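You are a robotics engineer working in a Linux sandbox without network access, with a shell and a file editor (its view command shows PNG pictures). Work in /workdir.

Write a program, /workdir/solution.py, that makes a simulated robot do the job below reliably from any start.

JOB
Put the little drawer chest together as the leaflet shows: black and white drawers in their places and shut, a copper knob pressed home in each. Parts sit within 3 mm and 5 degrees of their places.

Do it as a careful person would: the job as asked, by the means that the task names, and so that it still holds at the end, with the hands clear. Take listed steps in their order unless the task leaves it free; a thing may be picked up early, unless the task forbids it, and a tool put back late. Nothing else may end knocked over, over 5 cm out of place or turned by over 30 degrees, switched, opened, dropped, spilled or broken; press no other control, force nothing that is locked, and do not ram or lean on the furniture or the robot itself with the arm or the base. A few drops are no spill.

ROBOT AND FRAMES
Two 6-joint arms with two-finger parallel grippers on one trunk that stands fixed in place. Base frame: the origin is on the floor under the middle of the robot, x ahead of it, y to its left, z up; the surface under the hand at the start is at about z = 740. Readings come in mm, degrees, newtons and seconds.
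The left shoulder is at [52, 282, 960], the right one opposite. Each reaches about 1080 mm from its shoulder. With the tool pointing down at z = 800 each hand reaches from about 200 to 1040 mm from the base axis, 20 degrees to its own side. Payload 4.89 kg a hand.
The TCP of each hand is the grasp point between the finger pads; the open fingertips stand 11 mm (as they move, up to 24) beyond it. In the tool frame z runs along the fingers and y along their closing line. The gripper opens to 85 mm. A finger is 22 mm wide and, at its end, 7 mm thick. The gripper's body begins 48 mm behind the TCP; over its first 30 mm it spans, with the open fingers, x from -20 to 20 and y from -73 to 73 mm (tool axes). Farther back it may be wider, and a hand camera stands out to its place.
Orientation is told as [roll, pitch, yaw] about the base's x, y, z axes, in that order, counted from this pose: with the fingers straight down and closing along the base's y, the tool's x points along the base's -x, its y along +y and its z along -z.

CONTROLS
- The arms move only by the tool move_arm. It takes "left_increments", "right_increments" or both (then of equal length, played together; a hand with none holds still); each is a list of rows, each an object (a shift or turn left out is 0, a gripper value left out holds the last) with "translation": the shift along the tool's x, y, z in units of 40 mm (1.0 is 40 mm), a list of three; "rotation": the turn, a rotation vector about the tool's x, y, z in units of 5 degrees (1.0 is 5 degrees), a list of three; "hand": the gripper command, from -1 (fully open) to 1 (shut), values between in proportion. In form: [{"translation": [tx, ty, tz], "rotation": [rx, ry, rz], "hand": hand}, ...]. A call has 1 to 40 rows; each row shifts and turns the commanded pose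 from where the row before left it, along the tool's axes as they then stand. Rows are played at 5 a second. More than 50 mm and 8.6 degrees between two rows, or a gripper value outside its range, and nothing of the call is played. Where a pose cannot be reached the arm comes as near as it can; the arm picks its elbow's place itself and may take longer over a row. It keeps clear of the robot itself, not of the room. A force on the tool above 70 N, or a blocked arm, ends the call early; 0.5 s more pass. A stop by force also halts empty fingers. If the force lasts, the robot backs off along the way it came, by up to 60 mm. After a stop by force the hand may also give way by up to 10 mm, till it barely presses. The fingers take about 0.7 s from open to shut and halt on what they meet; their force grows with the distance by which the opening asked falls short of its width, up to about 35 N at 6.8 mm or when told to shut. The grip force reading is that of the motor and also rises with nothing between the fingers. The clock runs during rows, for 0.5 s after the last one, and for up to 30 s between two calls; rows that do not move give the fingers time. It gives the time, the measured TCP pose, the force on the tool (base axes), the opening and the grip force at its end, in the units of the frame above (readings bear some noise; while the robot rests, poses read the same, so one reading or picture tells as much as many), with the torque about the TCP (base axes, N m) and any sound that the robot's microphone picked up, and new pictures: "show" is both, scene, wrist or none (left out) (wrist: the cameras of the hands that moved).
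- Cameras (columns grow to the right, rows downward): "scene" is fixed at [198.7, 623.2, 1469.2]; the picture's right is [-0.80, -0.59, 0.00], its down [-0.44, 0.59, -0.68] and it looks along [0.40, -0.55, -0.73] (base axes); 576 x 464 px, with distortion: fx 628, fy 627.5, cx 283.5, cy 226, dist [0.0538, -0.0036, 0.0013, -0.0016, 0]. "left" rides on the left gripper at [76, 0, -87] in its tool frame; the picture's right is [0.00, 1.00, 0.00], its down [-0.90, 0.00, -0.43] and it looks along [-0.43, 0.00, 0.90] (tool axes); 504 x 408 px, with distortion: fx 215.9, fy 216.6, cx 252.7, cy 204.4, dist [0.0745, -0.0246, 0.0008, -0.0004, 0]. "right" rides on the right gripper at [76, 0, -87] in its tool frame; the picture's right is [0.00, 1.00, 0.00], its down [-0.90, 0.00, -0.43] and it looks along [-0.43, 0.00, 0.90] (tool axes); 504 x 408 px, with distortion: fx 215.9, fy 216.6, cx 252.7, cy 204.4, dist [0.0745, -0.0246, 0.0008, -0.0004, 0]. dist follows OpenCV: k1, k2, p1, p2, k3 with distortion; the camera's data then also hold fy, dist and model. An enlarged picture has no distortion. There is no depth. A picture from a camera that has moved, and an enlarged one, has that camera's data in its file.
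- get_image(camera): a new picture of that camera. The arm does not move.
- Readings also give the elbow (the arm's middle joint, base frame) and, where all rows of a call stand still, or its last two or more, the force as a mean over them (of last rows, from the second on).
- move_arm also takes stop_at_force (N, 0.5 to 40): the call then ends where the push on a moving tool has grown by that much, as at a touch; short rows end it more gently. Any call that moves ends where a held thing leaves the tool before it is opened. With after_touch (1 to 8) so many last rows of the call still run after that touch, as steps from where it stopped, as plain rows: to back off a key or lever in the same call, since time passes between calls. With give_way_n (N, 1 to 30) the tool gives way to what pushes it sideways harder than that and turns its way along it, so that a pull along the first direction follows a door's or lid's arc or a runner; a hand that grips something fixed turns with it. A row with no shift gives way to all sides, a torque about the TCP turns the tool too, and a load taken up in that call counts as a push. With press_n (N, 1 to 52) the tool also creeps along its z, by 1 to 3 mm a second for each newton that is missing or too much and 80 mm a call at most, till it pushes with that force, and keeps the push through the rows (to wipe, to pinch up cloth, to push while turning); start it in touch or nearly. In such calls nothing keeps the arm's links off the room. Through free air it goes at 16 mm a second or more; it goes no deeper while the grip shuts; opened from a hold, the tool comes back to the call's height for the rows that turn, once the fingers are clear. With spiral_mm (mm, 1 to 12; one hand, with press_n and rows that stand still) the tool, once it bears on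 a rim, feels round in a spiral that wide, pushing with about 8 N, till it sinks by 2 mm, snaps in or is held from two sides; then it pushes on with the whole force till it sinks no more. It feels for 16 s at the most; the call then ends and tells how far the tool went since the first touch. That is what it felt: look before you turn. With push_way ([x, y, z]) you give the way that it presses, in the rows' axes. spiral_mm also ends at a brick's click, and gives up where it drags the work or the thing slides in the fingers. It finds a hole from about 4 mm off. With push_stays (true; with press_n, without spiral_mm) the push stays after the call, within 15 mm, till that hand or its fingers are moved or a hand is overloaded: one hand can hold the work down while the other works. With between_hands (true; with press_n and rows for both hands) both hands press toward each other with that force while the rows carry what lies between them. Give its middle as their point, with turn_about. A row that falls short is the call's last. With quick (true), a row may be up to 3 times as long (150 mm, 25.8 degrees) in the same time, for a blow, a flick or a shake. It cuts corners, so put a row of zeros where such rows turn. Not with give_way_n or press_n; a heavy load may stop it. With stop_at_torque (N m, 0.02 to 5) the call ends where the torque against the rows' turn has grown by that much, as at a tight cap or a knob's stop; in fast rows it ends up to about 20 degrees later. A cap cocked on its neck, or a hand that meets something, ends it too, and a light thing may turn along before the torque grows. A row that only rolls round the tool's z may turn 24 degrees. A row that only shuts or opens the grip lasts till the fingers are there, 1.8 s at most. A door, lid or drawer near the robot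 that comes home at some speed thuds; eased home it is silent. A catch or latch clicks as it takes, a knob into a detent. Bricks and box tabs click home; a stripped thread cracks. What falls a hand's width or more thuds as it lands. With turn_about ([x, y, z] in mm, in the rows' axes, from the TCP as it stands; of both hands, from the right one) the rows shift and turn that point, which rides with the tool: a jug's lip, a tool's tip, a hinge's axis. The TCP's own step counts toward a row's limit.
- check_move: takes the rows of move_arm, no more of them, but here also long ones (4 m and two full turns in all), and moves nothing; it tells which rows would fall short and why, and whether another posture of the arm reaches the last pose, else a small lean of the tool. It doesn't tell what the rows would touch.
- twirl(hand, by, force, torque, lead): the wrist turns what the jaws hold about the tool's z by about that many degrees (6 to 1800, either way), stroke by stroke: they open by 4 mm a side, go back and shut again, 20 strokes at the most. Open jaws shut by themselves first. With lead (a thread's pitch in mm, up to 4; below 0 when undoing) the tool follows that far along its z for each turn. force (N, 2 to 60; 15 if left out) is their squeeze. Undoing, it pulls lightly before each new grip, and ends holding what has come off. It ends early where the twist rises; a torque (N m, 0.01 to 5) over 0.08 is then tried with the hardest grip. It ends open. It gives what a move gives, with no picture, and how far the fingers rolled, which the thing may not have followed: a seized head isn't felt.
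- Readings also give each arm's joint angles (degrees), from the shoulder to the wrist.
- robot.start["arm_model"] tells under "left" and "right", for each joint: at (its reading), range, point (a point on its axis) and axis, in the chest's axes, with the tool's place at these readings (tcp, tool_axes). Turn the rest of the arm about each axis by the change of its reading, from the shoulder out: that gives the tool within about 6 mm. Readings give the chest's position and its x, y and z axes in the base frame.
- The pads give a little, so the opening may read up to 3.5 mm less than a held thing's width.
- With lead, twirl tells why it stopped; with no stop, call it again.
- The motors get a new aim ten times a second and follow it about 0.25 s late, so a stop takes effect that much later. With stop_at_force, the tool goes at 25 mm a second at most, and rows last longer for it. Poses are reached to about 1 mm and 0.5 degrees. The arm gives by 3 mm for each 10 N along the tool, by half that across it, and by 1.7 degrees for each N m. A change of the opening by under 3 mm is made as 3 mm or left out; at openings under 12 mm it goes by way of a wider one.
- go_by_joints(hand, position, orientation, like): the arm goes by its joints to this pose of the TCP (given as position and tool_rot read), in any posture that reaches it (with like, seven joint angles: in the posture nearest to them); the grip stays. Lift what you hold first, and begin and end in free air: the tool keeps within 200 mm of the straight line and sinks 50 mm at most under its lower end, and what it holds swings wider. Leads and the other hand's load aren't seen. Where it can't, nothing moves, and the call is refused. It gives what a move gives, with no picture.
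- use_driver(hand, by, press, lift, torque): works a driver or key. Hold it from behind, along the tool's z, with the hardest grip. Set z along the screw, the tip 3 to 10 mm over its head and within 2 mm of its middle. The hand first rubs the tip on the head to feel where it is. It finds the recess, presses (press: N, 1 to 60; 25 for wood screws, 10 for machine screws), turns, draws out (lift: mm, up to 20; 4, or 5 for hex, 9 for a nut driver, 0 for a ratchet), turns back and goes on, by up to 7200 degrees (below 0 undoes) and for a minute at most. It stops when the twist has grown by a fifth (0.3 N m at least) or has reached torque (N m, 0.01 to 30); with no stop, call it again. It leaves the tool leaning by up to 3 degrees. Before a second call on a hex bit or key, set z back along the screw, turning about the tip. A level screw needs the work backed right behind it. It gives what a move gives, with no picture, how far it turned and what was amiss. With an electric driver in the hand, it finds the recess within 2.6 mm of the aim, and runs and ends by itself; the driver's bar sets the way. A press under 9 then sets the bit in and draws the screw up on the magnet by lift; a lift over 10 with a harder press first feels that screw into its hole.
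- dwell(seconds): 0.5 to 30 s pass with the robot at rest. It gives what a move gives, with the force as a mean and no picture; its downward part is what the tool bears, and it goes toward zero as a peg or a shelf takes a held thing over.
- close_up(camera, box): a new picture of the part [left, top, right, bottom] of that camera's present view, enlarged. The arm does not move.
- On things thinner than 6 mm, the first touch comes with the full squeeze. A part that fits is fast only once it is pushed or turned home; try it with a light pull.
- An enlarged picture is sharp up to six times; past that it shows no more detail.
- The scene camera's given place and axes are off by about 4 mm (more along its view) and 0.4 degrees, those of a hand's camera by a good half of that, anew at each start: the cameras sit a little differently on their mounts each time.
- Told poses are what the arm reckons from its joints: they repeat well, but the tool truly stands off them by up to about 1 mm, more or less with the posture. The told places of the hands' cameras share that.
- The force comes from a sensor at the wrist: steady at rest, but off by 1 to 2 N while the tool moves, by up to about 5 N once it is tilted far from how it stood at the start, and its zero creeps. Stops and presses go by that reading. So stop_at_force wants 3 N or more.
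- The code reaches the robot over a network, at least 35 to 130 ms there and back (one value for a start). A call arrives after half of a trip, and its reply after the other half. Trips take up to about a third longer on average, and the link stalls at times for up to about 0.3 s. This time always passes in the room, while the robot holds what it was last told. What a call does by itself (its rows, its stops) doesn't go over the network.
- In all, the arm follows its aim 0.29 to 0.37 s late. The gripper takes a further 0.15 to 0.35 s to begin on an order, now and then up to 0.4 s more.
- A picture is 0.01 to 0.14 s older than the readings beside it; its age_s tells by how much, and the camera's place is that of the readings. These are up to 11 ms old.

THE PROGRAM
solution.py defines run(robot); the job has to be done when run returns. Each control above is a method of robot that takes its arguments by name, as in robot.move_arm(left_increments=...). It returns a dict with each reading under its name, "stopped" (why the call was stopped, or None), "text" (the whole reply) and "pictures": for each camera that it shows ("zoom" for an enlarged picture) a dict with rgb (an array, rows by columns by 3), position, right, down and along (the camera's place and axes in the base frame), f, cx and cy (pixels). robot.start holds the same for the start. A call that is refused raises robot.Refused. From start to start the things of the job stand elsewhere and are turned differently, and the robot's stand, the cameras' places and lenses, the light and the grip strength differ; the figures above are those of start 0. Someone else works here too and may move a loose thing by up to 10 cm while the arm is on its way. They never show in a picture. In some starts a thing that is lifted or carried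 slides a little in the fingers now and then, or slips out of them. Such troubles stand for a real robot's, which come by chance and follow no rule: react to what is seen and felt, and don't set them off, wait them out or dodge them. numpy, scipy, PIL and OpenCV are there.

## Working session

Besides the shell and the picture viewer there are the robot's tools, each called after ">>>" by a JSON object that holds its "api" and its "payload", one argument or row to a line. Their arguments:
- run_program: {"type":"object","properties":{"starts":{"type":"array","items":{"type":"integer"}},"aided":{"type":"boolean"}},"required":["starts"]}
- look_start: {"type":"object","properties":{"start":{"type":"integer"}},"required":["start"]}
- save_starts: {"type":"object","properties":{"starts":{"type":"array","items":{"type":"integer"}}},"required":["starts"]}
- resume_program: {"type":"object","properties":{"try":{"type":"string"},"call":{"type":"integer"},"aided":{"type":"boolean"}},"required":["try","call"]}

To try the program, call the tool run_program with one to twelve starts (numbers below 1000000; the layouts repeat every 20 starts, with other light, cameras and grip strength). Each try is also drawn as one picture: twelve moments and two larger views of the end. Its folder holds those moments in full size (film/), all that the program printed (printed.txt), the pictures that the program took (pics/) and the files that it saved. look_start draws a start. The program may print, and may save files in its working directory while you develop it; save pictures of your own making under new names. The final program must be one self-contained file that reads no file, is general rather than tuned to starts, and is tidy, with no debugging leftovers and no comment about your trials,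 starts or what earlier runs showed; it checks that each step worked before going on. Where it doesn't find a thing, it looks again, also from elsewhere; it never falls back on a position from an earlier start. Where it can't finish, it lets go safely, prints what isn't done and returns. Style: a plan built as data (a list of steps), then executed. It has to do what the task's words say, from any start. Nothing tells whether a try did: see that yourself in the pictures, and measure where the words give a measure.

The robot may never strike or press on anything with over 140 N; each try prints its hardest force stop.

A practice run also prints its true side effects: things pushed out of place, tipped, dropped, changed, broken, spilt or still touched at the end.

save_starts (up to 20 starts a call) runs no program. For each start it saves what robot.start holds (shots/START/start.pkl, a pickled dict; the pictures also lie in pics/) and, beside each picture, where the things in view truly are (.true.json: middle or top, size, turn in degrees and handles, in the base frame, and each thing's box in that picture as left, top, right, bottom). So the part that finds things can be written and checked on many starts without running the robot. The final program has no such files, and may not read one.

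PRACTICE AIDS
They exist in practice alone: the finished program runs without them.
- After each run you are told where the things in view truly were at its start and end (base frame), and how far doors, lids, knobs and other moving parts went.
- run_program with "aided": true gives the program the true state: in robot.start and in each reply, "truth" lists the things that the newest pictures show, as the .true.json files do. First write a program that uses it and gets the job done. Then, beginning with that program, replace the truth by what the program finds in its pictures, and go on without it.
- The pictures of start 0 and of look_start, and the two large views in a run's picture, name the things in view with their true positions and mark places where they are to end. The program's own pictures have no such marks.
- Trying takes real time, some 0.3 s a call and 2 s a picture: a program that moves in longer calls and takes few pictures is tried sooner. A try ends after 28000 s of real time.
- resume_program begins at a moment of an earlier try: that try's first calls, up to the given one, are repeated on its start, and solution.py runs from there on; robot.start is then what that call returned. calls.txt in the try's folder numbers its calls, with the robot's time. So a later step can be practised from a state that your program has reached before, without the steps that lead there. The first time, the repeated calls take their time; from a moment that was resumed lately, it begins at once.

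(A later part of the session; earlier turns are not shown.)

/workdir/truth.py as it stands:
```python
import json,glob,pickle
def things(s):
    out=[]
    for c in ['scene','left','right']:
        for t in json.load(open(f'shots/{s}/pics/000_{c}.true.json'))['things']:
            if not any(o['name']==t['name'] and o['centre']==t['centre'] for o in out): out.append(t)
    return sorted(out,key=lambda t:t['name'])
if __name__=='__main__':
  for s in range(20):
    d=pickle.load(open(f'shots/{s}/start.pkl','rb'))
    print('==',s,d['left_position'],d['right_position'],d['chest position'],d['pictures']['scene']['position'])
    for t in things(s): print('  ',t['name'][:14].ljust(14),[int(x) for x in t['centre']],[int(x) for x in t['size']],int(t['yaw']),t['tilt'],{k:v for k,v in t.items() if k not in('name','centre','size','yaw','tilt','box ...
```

View /workdir/v/sc1.png

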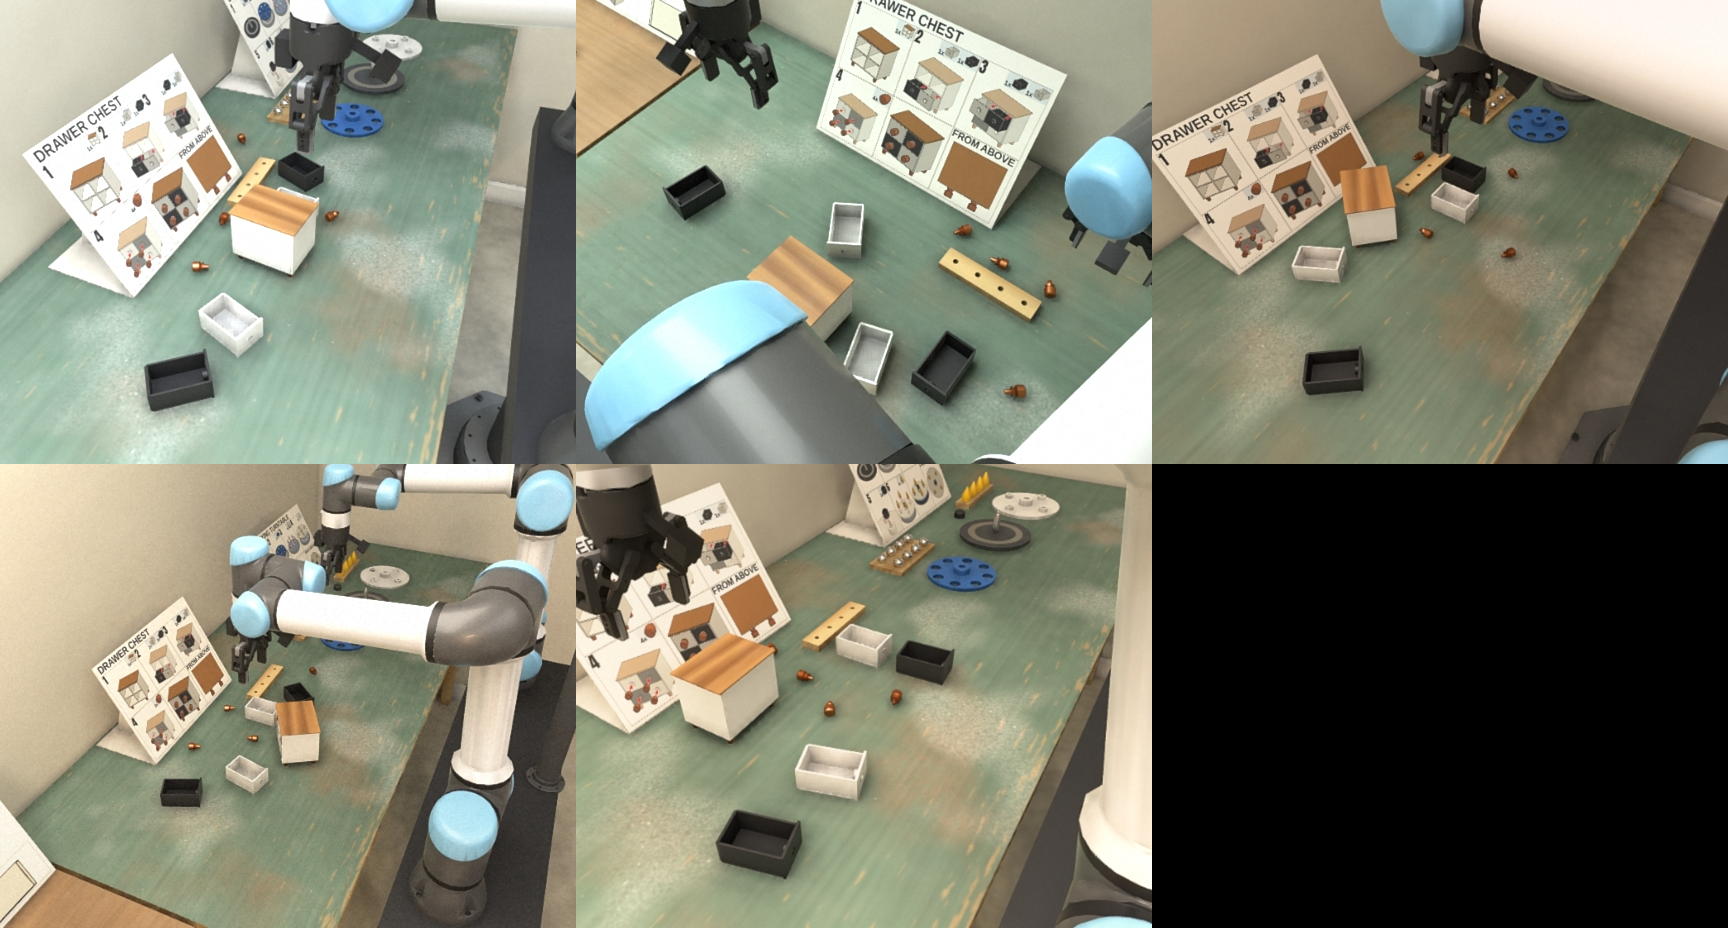

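View /workdir/v/sc2.png

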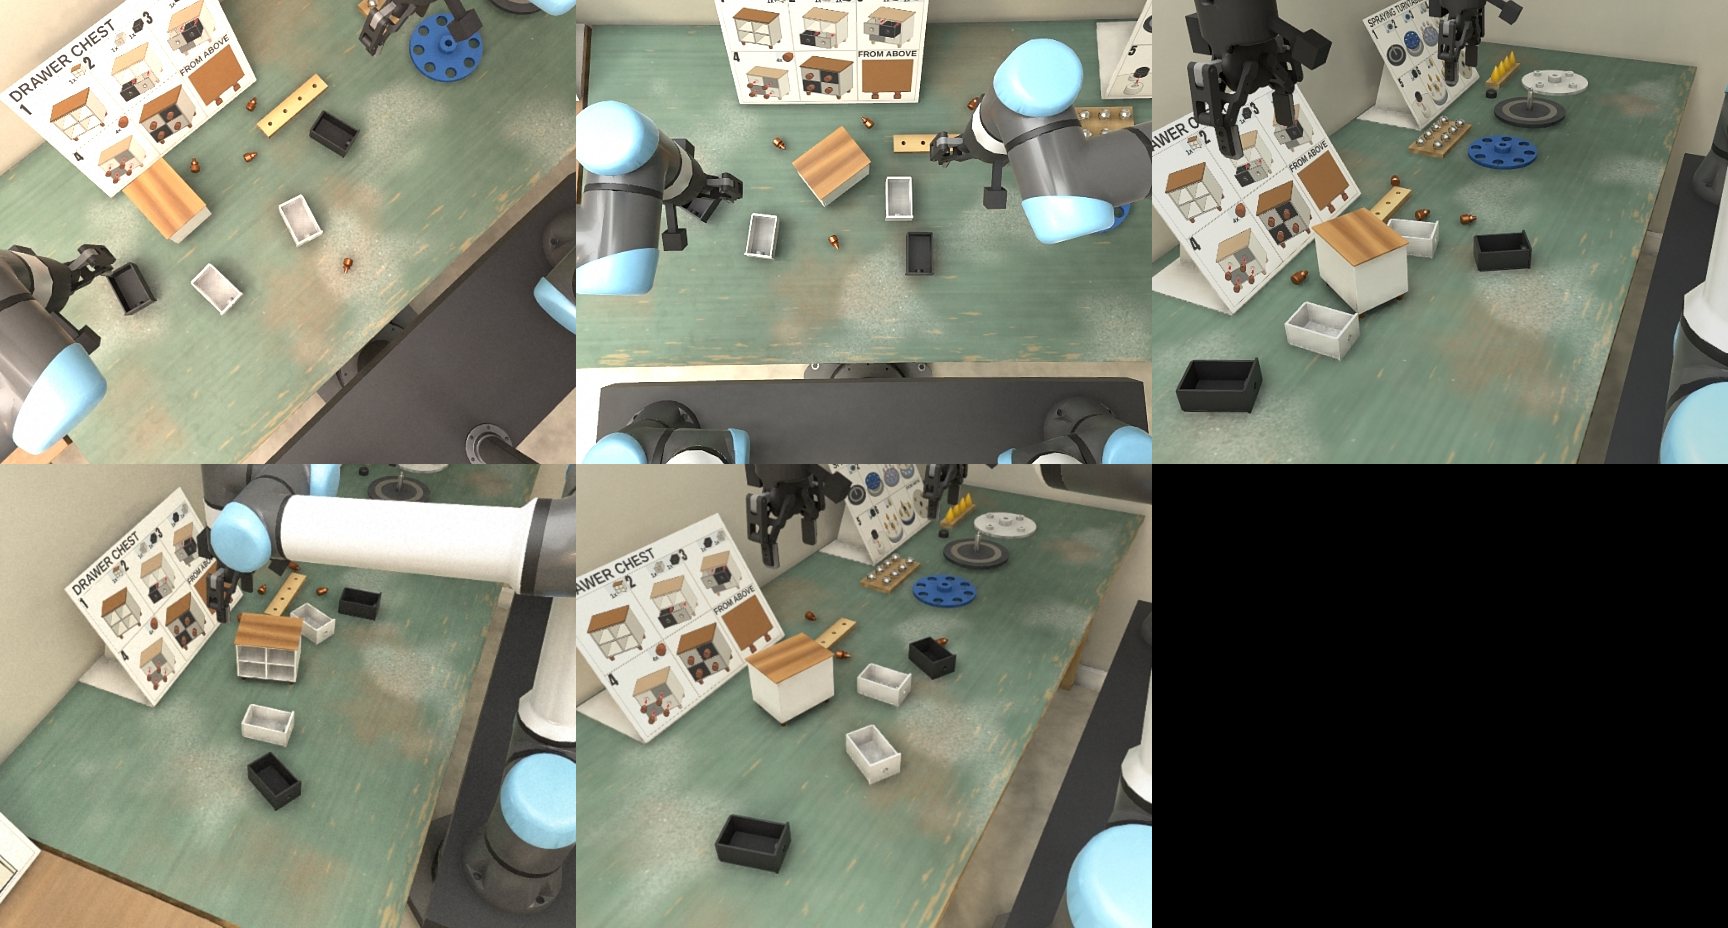

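View /workdir/v/sc3.png

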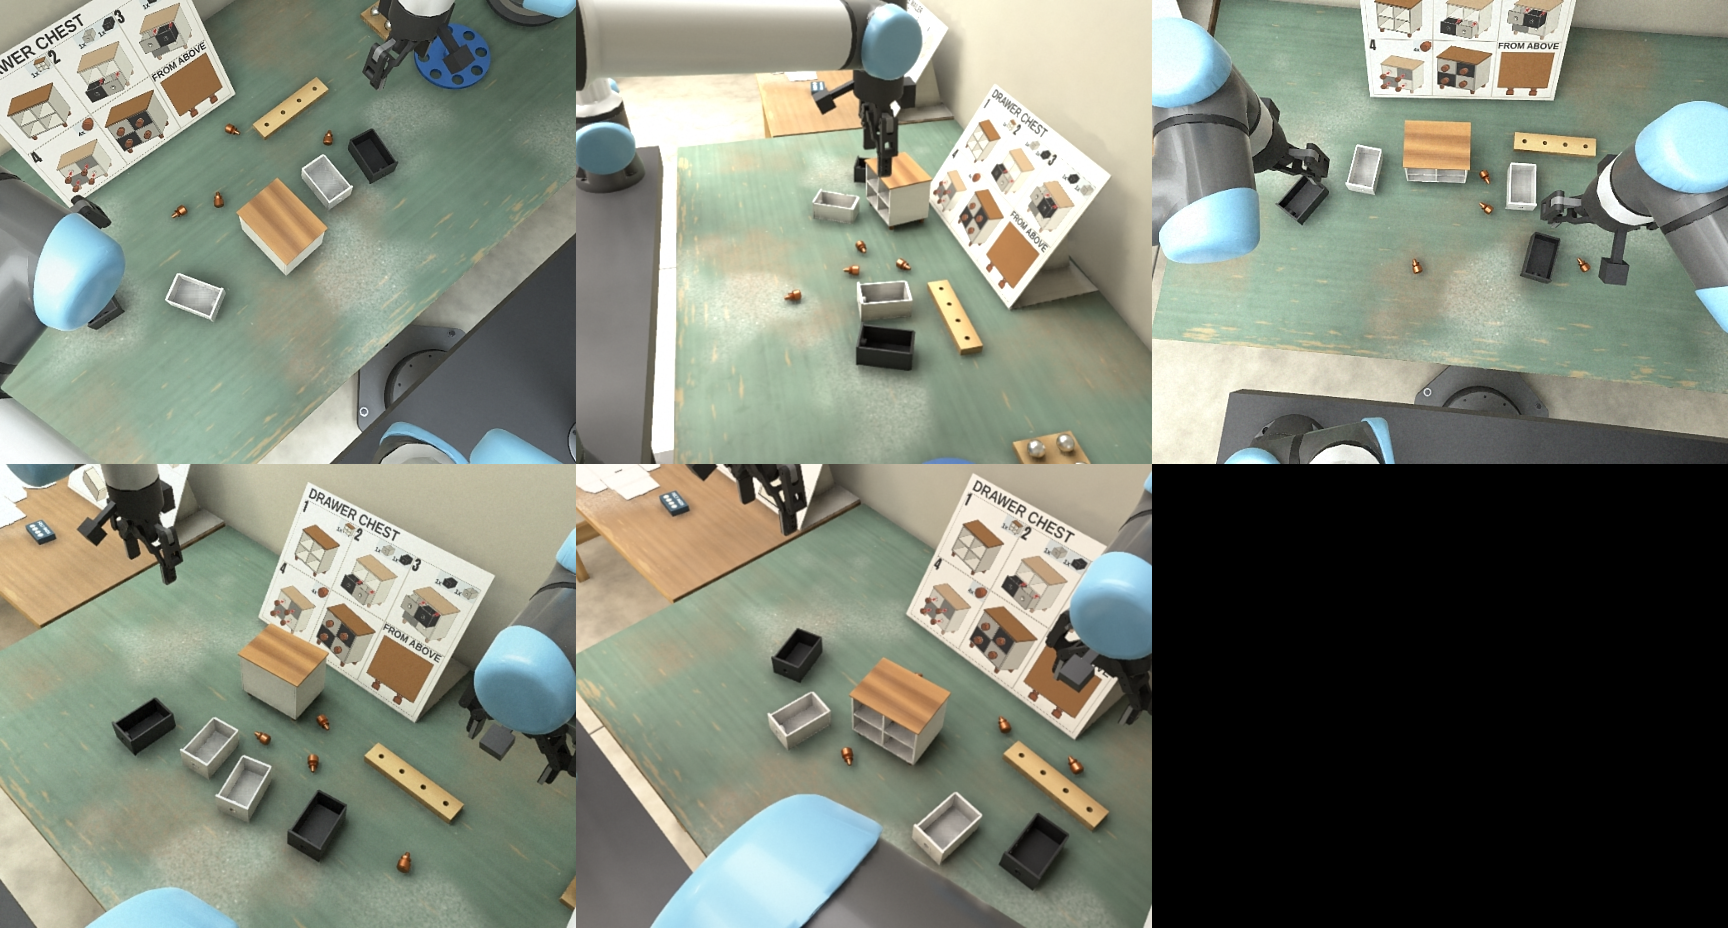

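```bash
cd /workdir; cat > lib0.py <<'E'
import numpy as np, cv2, pickle
from scipy.spatial.transform import Rotation as Rot
R0=np.diag([-1.,1,-1])
def rpy(r,p,y): return Rot.from_euler('xyz',[r,p,y],degrees=True).as_matrix()@R0
class Bot:
    def __init__(s,robot):
        s.r=robot; s.last=robot.start; s.n=0
    def pose(s,h):
        return np.array(s.last[h+'_position'],float), rpy(*s.last[h+'_tool_rot'])
    def rows(s,p0,Ra,p1,Rb,step=45,ang=8,hand=None):
        rv=Rot.from_matrix(Ra.T@Rb).as_rotvec()
        n=max(1,int(np.ceil(max(np.linalg.norm(p1-p0)/step,np.degrees(np.linalg.norm(rv))/ang))))
        out=[];R=Ra
        for i in range(n):
            row={'translation':list(R.T@(p1-p0)/n/40),'rotation':list(np.degrees(rv)/n/5)}
            if hand is not None: row['hand']=hand
            out.append(row); R=R@Rot.from_rotvec(rv/n).as_matrix()
        return out
    def go(s,h,p,R=None,step=45,ang=8,hand=None,**kw):
        p0,Ra=s.pose(h)
        if R is None: R=Ra
        rows=s.rows(p0,Ra,np.array(p,float),R,step,ang,hand)
        for i in range(0,len(rows),40):
            s.last=s.r.move_arm(**{h+'_increments':rows[i:i+40]},**kw)
            if s.last['stopped']: print('STOP',s.last['stopped']);break
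        return s.last
    def grip(s,h,v):
        s.last=s.r.move_arm(**{h+'_increments':[{'hand':v}]})
        return s.last
    def save(s,name,pic):
        cv2.imwrite(name+'.png',pic['rgb'][:,:,::-1]); pickle.dump(pic,open(name+'.pkl','wb'))
    def img(s,cam,name):
        pic=s.r.get_image(camera=cam)['pictures'][cam]; s.save(name,pic); return pic
    def zoom(s,cam,box,name):
        pic=s.r.close_up(camera=cam,box=[int(b) for b in box])['pictures']['zoom']; s.save(name,pic); return pic
    def zoomat(s,cam,pic,P,half,name):
        u,v=proj(pic,P)
        u=np.clip(u,half,pic['rgb'].shape[1]-half);v=np.clip(v,half*.8,pic['rgb'].shape[0]-half*.8)
        return s.zoom(cam,[u-half,v-half*.8,u+half,v+half*.8],name)
def proj(pic,P):
    d=np.array(P,float)-pic['position']; z=d@pic['along']
    return pic['cx']+pic['f']*(d@pic['right'])/z, pic['cy']+pic['f']*(d@pic['down'])/z
E
cat lib0.py > solution.py; cat >> solution.py <<'E'
def run(robot):
    b=Bot(robot)
    print(robot.start.get('truth'))
    r=b.go('right',[520,-250,1100])
    print(r['text']); print(r.keys())
    b.go('left',[640,190,1080],rpy(0,-30,0))
    p=b.img('left','leaf')
    z=b.zoom('left',[100,50,400,290],'leafz')
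    print({k:v for k,v in z.items() if k!='rgb'},z['rgb'].shape)
    b.go('left',[520,208,950],rpy(0,-30,0))
    b.go('left',[520,208,830],rpy(0,-45,0))
    p=b.img('left','front')
    z=b.zoomat('left',p,[624,208,798],80,'frontz')
    print({k:v for k,v in z.items() if k!='rgb'},z['rgb'].shape)
    b.go('left',[520,208,950],rpy(0,0,0))
    b.go('left',[440,230,820],rpy(0,0,0))
    p=b.img('left','knob')
    z=b.zoomat('left',p,[440,230,750],42,'knobz')
    b.go('left',[440,230,950],rpy(0,0,0))
    b.go('left',[580,361,900],rpy(0,0,0))
    b.go('left',[580,361,850],rpy(0,0,0))
    p=b.img('left','dr')
    z=b.zoomat('left',p,[639,361,762],90,'drz')
    b.go('left',[520,361,810],rpy(0,-45,0))
    p=b.img('left','dr2')
    z=b.zoomat('left',p,[610,361,762],70,'dr2z')
    b.go('left',[520,361,950],rpy(0,0,0))
    b.go('left',[500,600,1100],rpy(0,0,0))
    p=b.img('scene','sc')
    z=b.zoomat('scene',p,[900,200,880],130,'scz')
E
```

```text
(no output)
```

>>> {"api": "run_program", "payload": {
  "starts": [17],
  "aided": true
}}

```text
start 17: the program ran to its end; ended at 23 s after 24 calls; force stops 0; side effects: none; picture: runs/003_start17/film.png
truly, at the start (base frame, mm): chest frame middle [674.0, 208.0, 798.0], turned -87.0 degrees; black mini drawer middle [562.0, 486.0, 762.0], turned -123.0 degrees; white mini drawer middle [639.0, 361.0, 762.0], turned -96.0 degrees; white mini drawer middle [632.0, 20.0, 762.0], turned -88.0 degrees; black mini drawer middle [480.0, -29.0, 762.0], turned -101.0 degrees; copper knob middle [582.0, 93.0, 750.0], turned 58.0 degrees; copper knob middle [440.0, 230.0, 750.0], turned 25.0 degrees; copper knob middle [476.0, -121.0, 750.0], turned 40.0 degrees; copper knob middle [649.0, 97.0, 750.0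], turned -147.0 degrees
truly, at the end (base frame, mm): chest frame middle [674.0, 208.0, 798.0], turned -87.0 degrees; black mini drawer middle [562.0, 486.0, 762.0], turned -123.0 degrees; white mini drawer middle [639.0, 361.0, 762.0], turned -96.0 degrees; white mini drawer middle [632.0, 20.0, 762.0], turned -88.0 degrees; black mini drawer middle [480.0, -29.0, 762.0], turned -101.0 degrees; copper knob middle [582.0, 93.0, 750.0], turned 58.0 degrees; copper knob middle [440.0, 230.0, 750.0], turned 25.0 degrees; copper knob middle [476.0, -121.0, 750.0], turned 40.0 degrees; copper knob middle [649.0, 97.0, 750.0], turned -147.0 degrees; ball cage middle [610.0, -410.0, 752.0], turned -80.0 degrees; steel ball middle [752.0, -351.0, 762.0], turned 90.0 degrees; steel ball middle [752.0, -397.0, 762.0], turned 90.0 degrees; steel ball middle [798.0, -351.0, 762.0], turned 90.0 degrees
: [60.0, 45.0, 94.0], 'yaw': -88.0, 'tilt': 90, 'foot_top_z': [740.0, 784.0]}, {'name': 'black mini drawer', 'centre': [480.0, -29.0, 762.0], 'size': [60.0, 45.0, 94.0], 'yaw': -101.0, 'tilt': 90, 'foot_top_z': [740.0, 784.0]}, {'name': 'copper knob', 'centre': [582.0, 93.0, 750.0], 'size': [20.0, 20.0, 31.0], 'yaw': 58.0, 'tilt': 90, 'foot_top_z': [740.0, 760.0]}, {'name': 'copper knob', 'centre': [440.0, 230.0, 750.0], 'size': [20.0, 20.0, 31.0], 'yaw': 25.0, 'tilt': 90, 'foot_top_z': [740.0, 760.0]}, {'name': 'copper knob', 'centre': [476.0, -121.0, 750.0], 'size': [20.0, 20.0, 31.0], 'yaw': 40.0, 'tilt': 90, 'foot_top_z': [740.0, 760.0]}, {'name': 'copper knob', 'centre': [649.0, 97.0, 750.0], 'size': [20.0, 20.0, 31.0], 'yaw': -147.0, 'tilt': 90, 'foot_top_z': [740.0, 760.0]}]
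t: 1.9
left_position: [502.1, 410.9, 1131.6]
left_tool_rot: [0.0, 0.0, 0.0]
left_ft_force: [-0.3, 0.2, 0.1]
left_wrist_torque: [-0.01, -0.03, 0.0]
left_finger_gap: 85.3
left_finger_force: 0.0
left_joint angles: [-16.5, -9.5, 0.0, 100.3, 90.8, 90.0, -16.4]
left_elbow: [-4.9, 393.1, 1378.9]
right_position: [519.7, -250.5, 1100.1]
right_tool_rot: [0.2, -0.1, 0.0]
right_ft_force: [0.1, 0.3, 0.2]
right_wrist_torque: [-0.06, 0.03, -0.02]
right_finger_gap: 85.3
right_finger_force: 0.0
right_joint angles: [4.3, -2.6, 0.0, 98.9, 96.4, 89.8, 4.2]
right_elbow: [39.9, -413.9, 1385.1]
right joints allow a turn about the tool's z of: [170.0, -180.0]
chest position: [-0.2, 0.1, 959.9]
chest axes: [[1.0, -0.0001, 0.0001], [0.0001, 1.0, -0.0001], [-0.0001, 0.0001, 1.0]]
dict_keys(['stopped', 'text', 't', 'left_position', 'left_tool_rot', 'left_ft_force', 'left_wrist_torque', 'left_finger_gap', 'left_finger_force', 'left_joint angles', 'left_elbow', 'right_position', 'right_tool_rot', 'right_ft_force', 'right_wrist_torque', 'right_finger_gap', 'right_finger_force', 'right_joint angles', 'right_elbow', "right joints allow a turn about the tool's z of", 'chest position', 'chest axes', 'truth', 'pictures'])
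{'position': array([ 530.5,  189.3, 1117.2]), 'right': array([-8.0e-04,  1.0e+00, -1.4e-03]), 'down': array([0.5682, 0.0016, 0.8228]), 'along': array([ 8.228e-01, -2.000e-04, -5.683e-01]), 'f': 373.5, 'cx': 256.0, 'cy': 260.5, 'age_s': 0.033} (408, 504, 3)
{'position': array([404.6, 206.1, 838.9]), 'right': array([-4.6e-03,  1.0e+00, -1.0e-04]), 'down': array([0.3363, 0.0016, 0.9418]), 'along': array([ 0.9418,  0.0043, -0.3363]), 'f': 687.2, 'cx': 250.8, 'cy': 96.5, 'age_s': 0.051} (408, 504, 3)
```

```bash
cd /workdir; ls runs/003_start17 runs/003_start17/*/; cat runs/003_start17/calls.txt | cut -c1-200|head -8; cat > mont.py <<'E'
import sys
from PIL import Image
out=sys.argv[1]; n=int(sys.argv[2]); ims=[Image.open(f).convert('RGB') for f in sys.argv[3:]]
w=max(i.width for i in ims);h=max(i.height for i in ims)
W=Image.new('RGB',(w*n,h*((len(ims)+n-1)//n)))
for k,i in enumerate(ims): W.paste(i,(w*(k%n),h*(k//n)))
W.save(out)
E
cd runs/003_start17; D=$(dirname $(find . -name leaf.png)); cd $D; python /workdir/mont.py /workdir/v/m.png 3 leafz.png scz.png front.png frontz.png knobz.png drz.png dr2z.png dr.png knob.png
```

```text
runs/003_start17:
calls.txt
dr.pkl
dr.png
dr2.pkl
dr2.png
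dr2z.pkl
dr2z.png
drz.pkl
drz.png
film
film.png
front.pkl
front.png
frontz.pkl
frontz.png
knob.pkl
knob.png
knobz.pkl
knobz.png
leaf.pkl
leaf.png
leafz.pkl
leafz.png
pics
printed.txt
sc.pkl
sc.png
scz.pkl
scz.png
solution.py

runs/003_start17/film/:
00_0s.png
01_0s.png
02_6s.png
03_6s.png
04_11s.png
05_11s.png
06_18s.png
07_18s.png
08_23s.png
09_23s.png
10_23s.png
11_23s.png

runs/003_start17/pics/:
000_left.json
000_left.png
000_right.json
000_right.png
000_scene.json
000_scene.png
003_left.json
003_left.png
004_zoom.json
004_zoom.png
008_left.json
008_left.png
009_zoom.json
009_zoom.png
013_left.json
013_left.png
014_zoom.json
014_zoom.png
018_left.json
018_left.png
019_zoom.json
019_zoom.png
022_left.json
022_left.png
023_zoom.json
023_zoom.png
026_scene.json
026_scene.png
027_zoom.json
027_zoom.png
1 1.9 s move_arm
2 3.8 s move_arm
3 4.0 s get_image
4 4.1 s close_up
5 5.7 s move_arm
6 7.1 s move_arm
7 7.2 s get_image
8 7.3 s close_up
```

View /workdir/v/m.png

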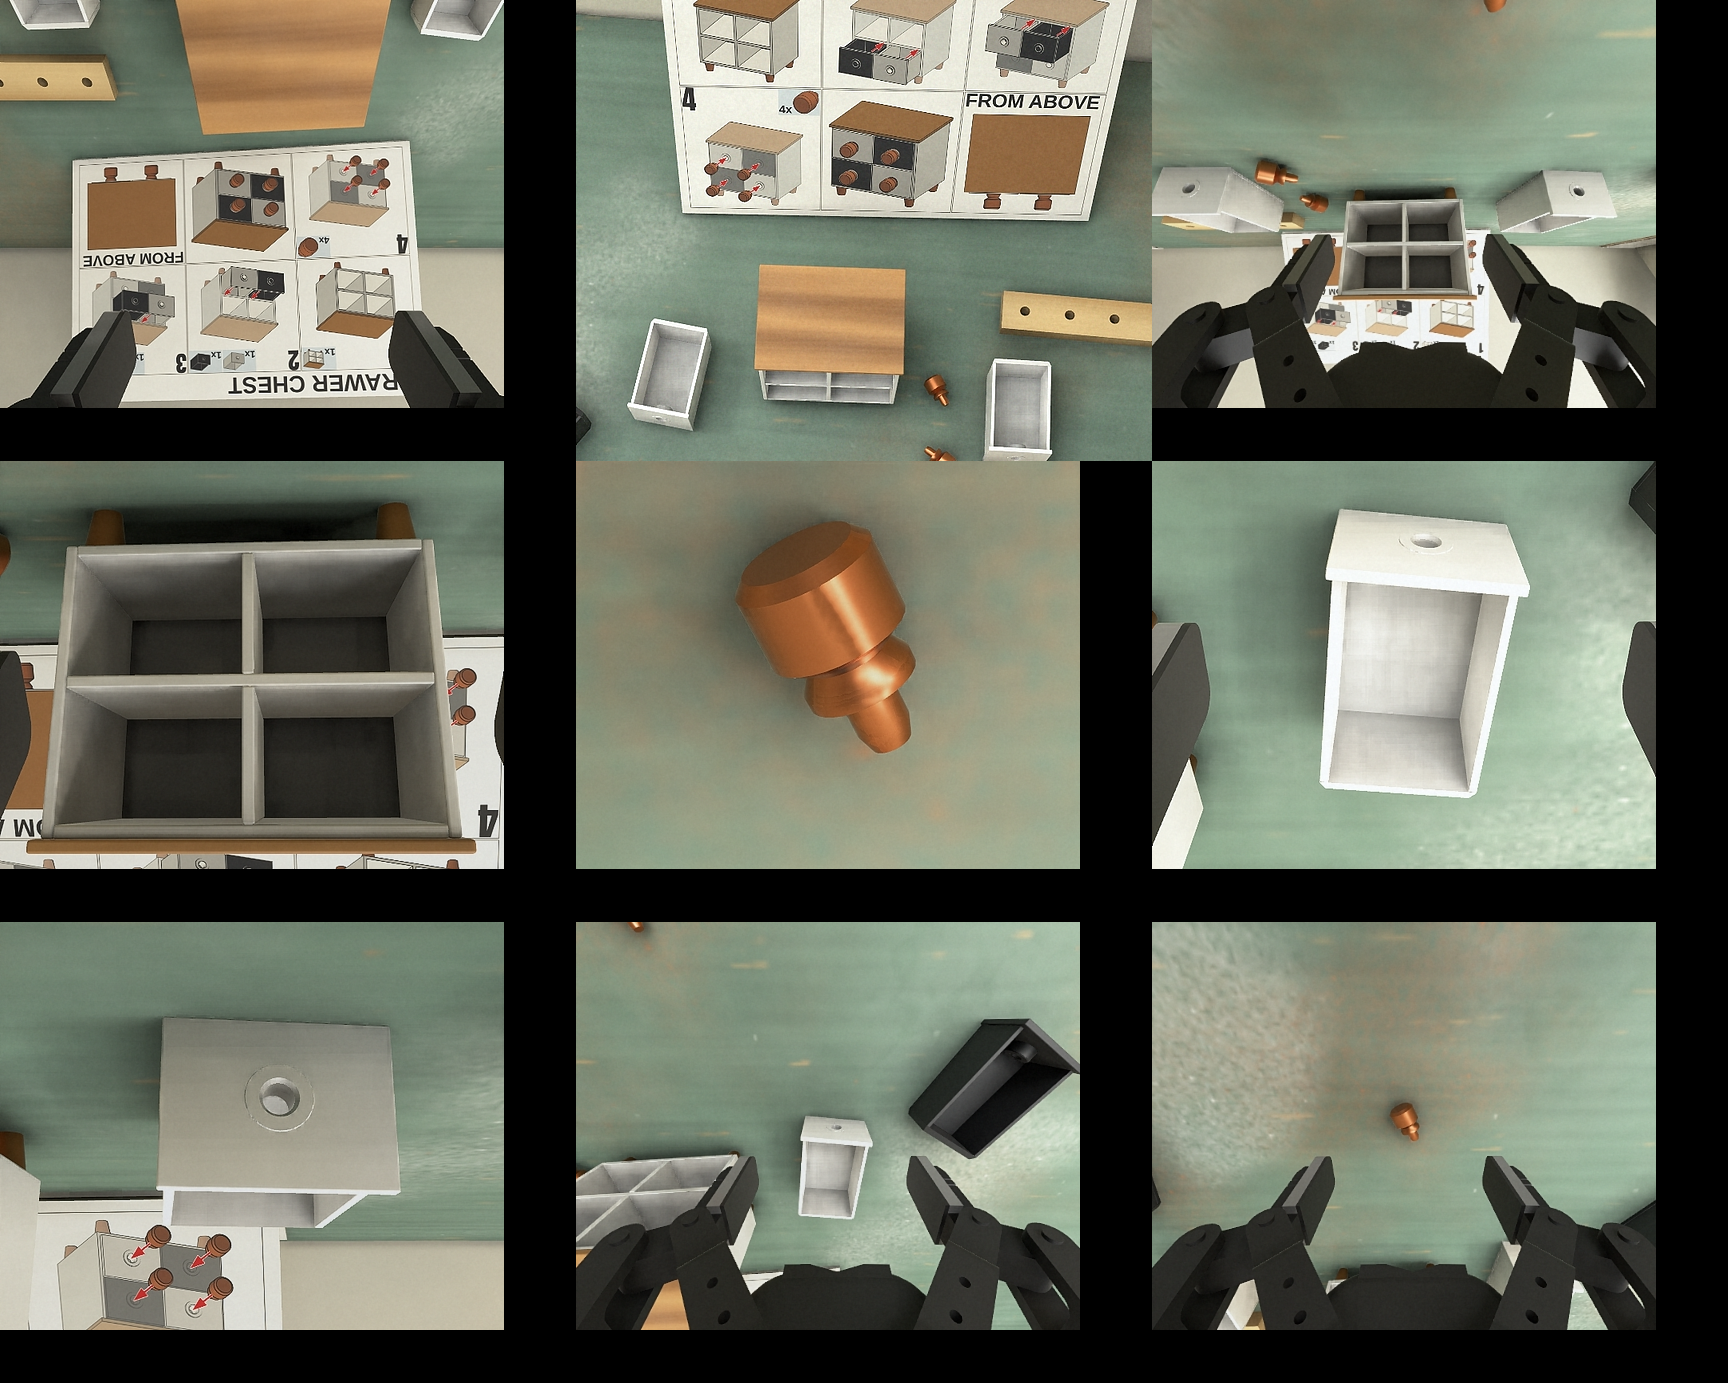

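```bash
cd /workdir; cat > geo.py <<'E'
import numpy as np, pickle, cv2
def load(f): return pickle.load(open(f,'rb'))
def ray(p,u,v):
    if 'dist' in p:
        K=np.array([[p['f'],0,p['cx']],[0,p['fy'],p['cy']],[0,0,1]])
        x,y=cv2.undistortPoints(np.array([[[u,v]]],float),K,np.array(p['dist'],float))[0,0]
    else: x,y=(u-p['cx'])/p['f'],(v-p['cy'])/p['f']
    return p['along']+x*p['right']+y*p['down']
def hit(p,u,v,o,n):
    d=ray(p,u,v); return p['position']+d*((np.array(o)-p['position'])@n)/(d@n)
def Rz(a):
    a=np.radians(a);return np.array([[np.cos(a),-np.sin(a),0],[np.sin(a),np.cos(a),0],[0,0,1]])
E
python - <<'E'
import sys; sys.path.insert(0,'/workdir')
from geo import *
from PIL import Image
import truth
D='/workdir/runs/003_start17/'
for n in ['frontz','drz','dr2z','knobz']:
    im=Image.open(D+n+'.png'); im=im.resize((im.width*2,im.height*2),Image.LANCZOS); im.save('/workdir/v/'+n+'2.png')
# leaflet crops
ims=[]
for s in range(20):
    p=load(f'/workdir/shots/{s}/start.pkl')['pictures']
    T=truth.things(s)
    kb=[t for t in T if t['name']=='knob block']
    c=kb[0]['centre'] if kb else [740,-50,0]
    o=np.array([c[0]+200,c[1]+220,873.])
    best=None
    row=[]
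    for cam in ['scene']:
        q=p[cam]
        U,V=np.meshgrid(np.linspace(280,-280,340),np.linspace(190,-190,230))
        up=np.array([193,0,265.]);up/=np.linalg.norm(up)
        P=o+U[...,None]*np.array([0,1,0])+V[...,None]*up
        d=P-q['position']; z=d@q['along']
        ims.append(cv2.remap(q['rgb'],(q['cx']+q['f']*(d@q['right'])/z).astype('f4'),(q['cy']+q['f']*(d@q['down'])/z).astype('f4'),cv2.INTER_CUBIC))
W=np.vstack([np.hstack(ims[i*5:i*5+5]) for i in range(4)])
Image.fromarray(W).save('/workdir/v/m.png')
E
python mont.py v/m2.png 2 v/frontz2.png v/drz2.png v/dr2z2.png v/knobz2.png
```

```text
(no output)
```

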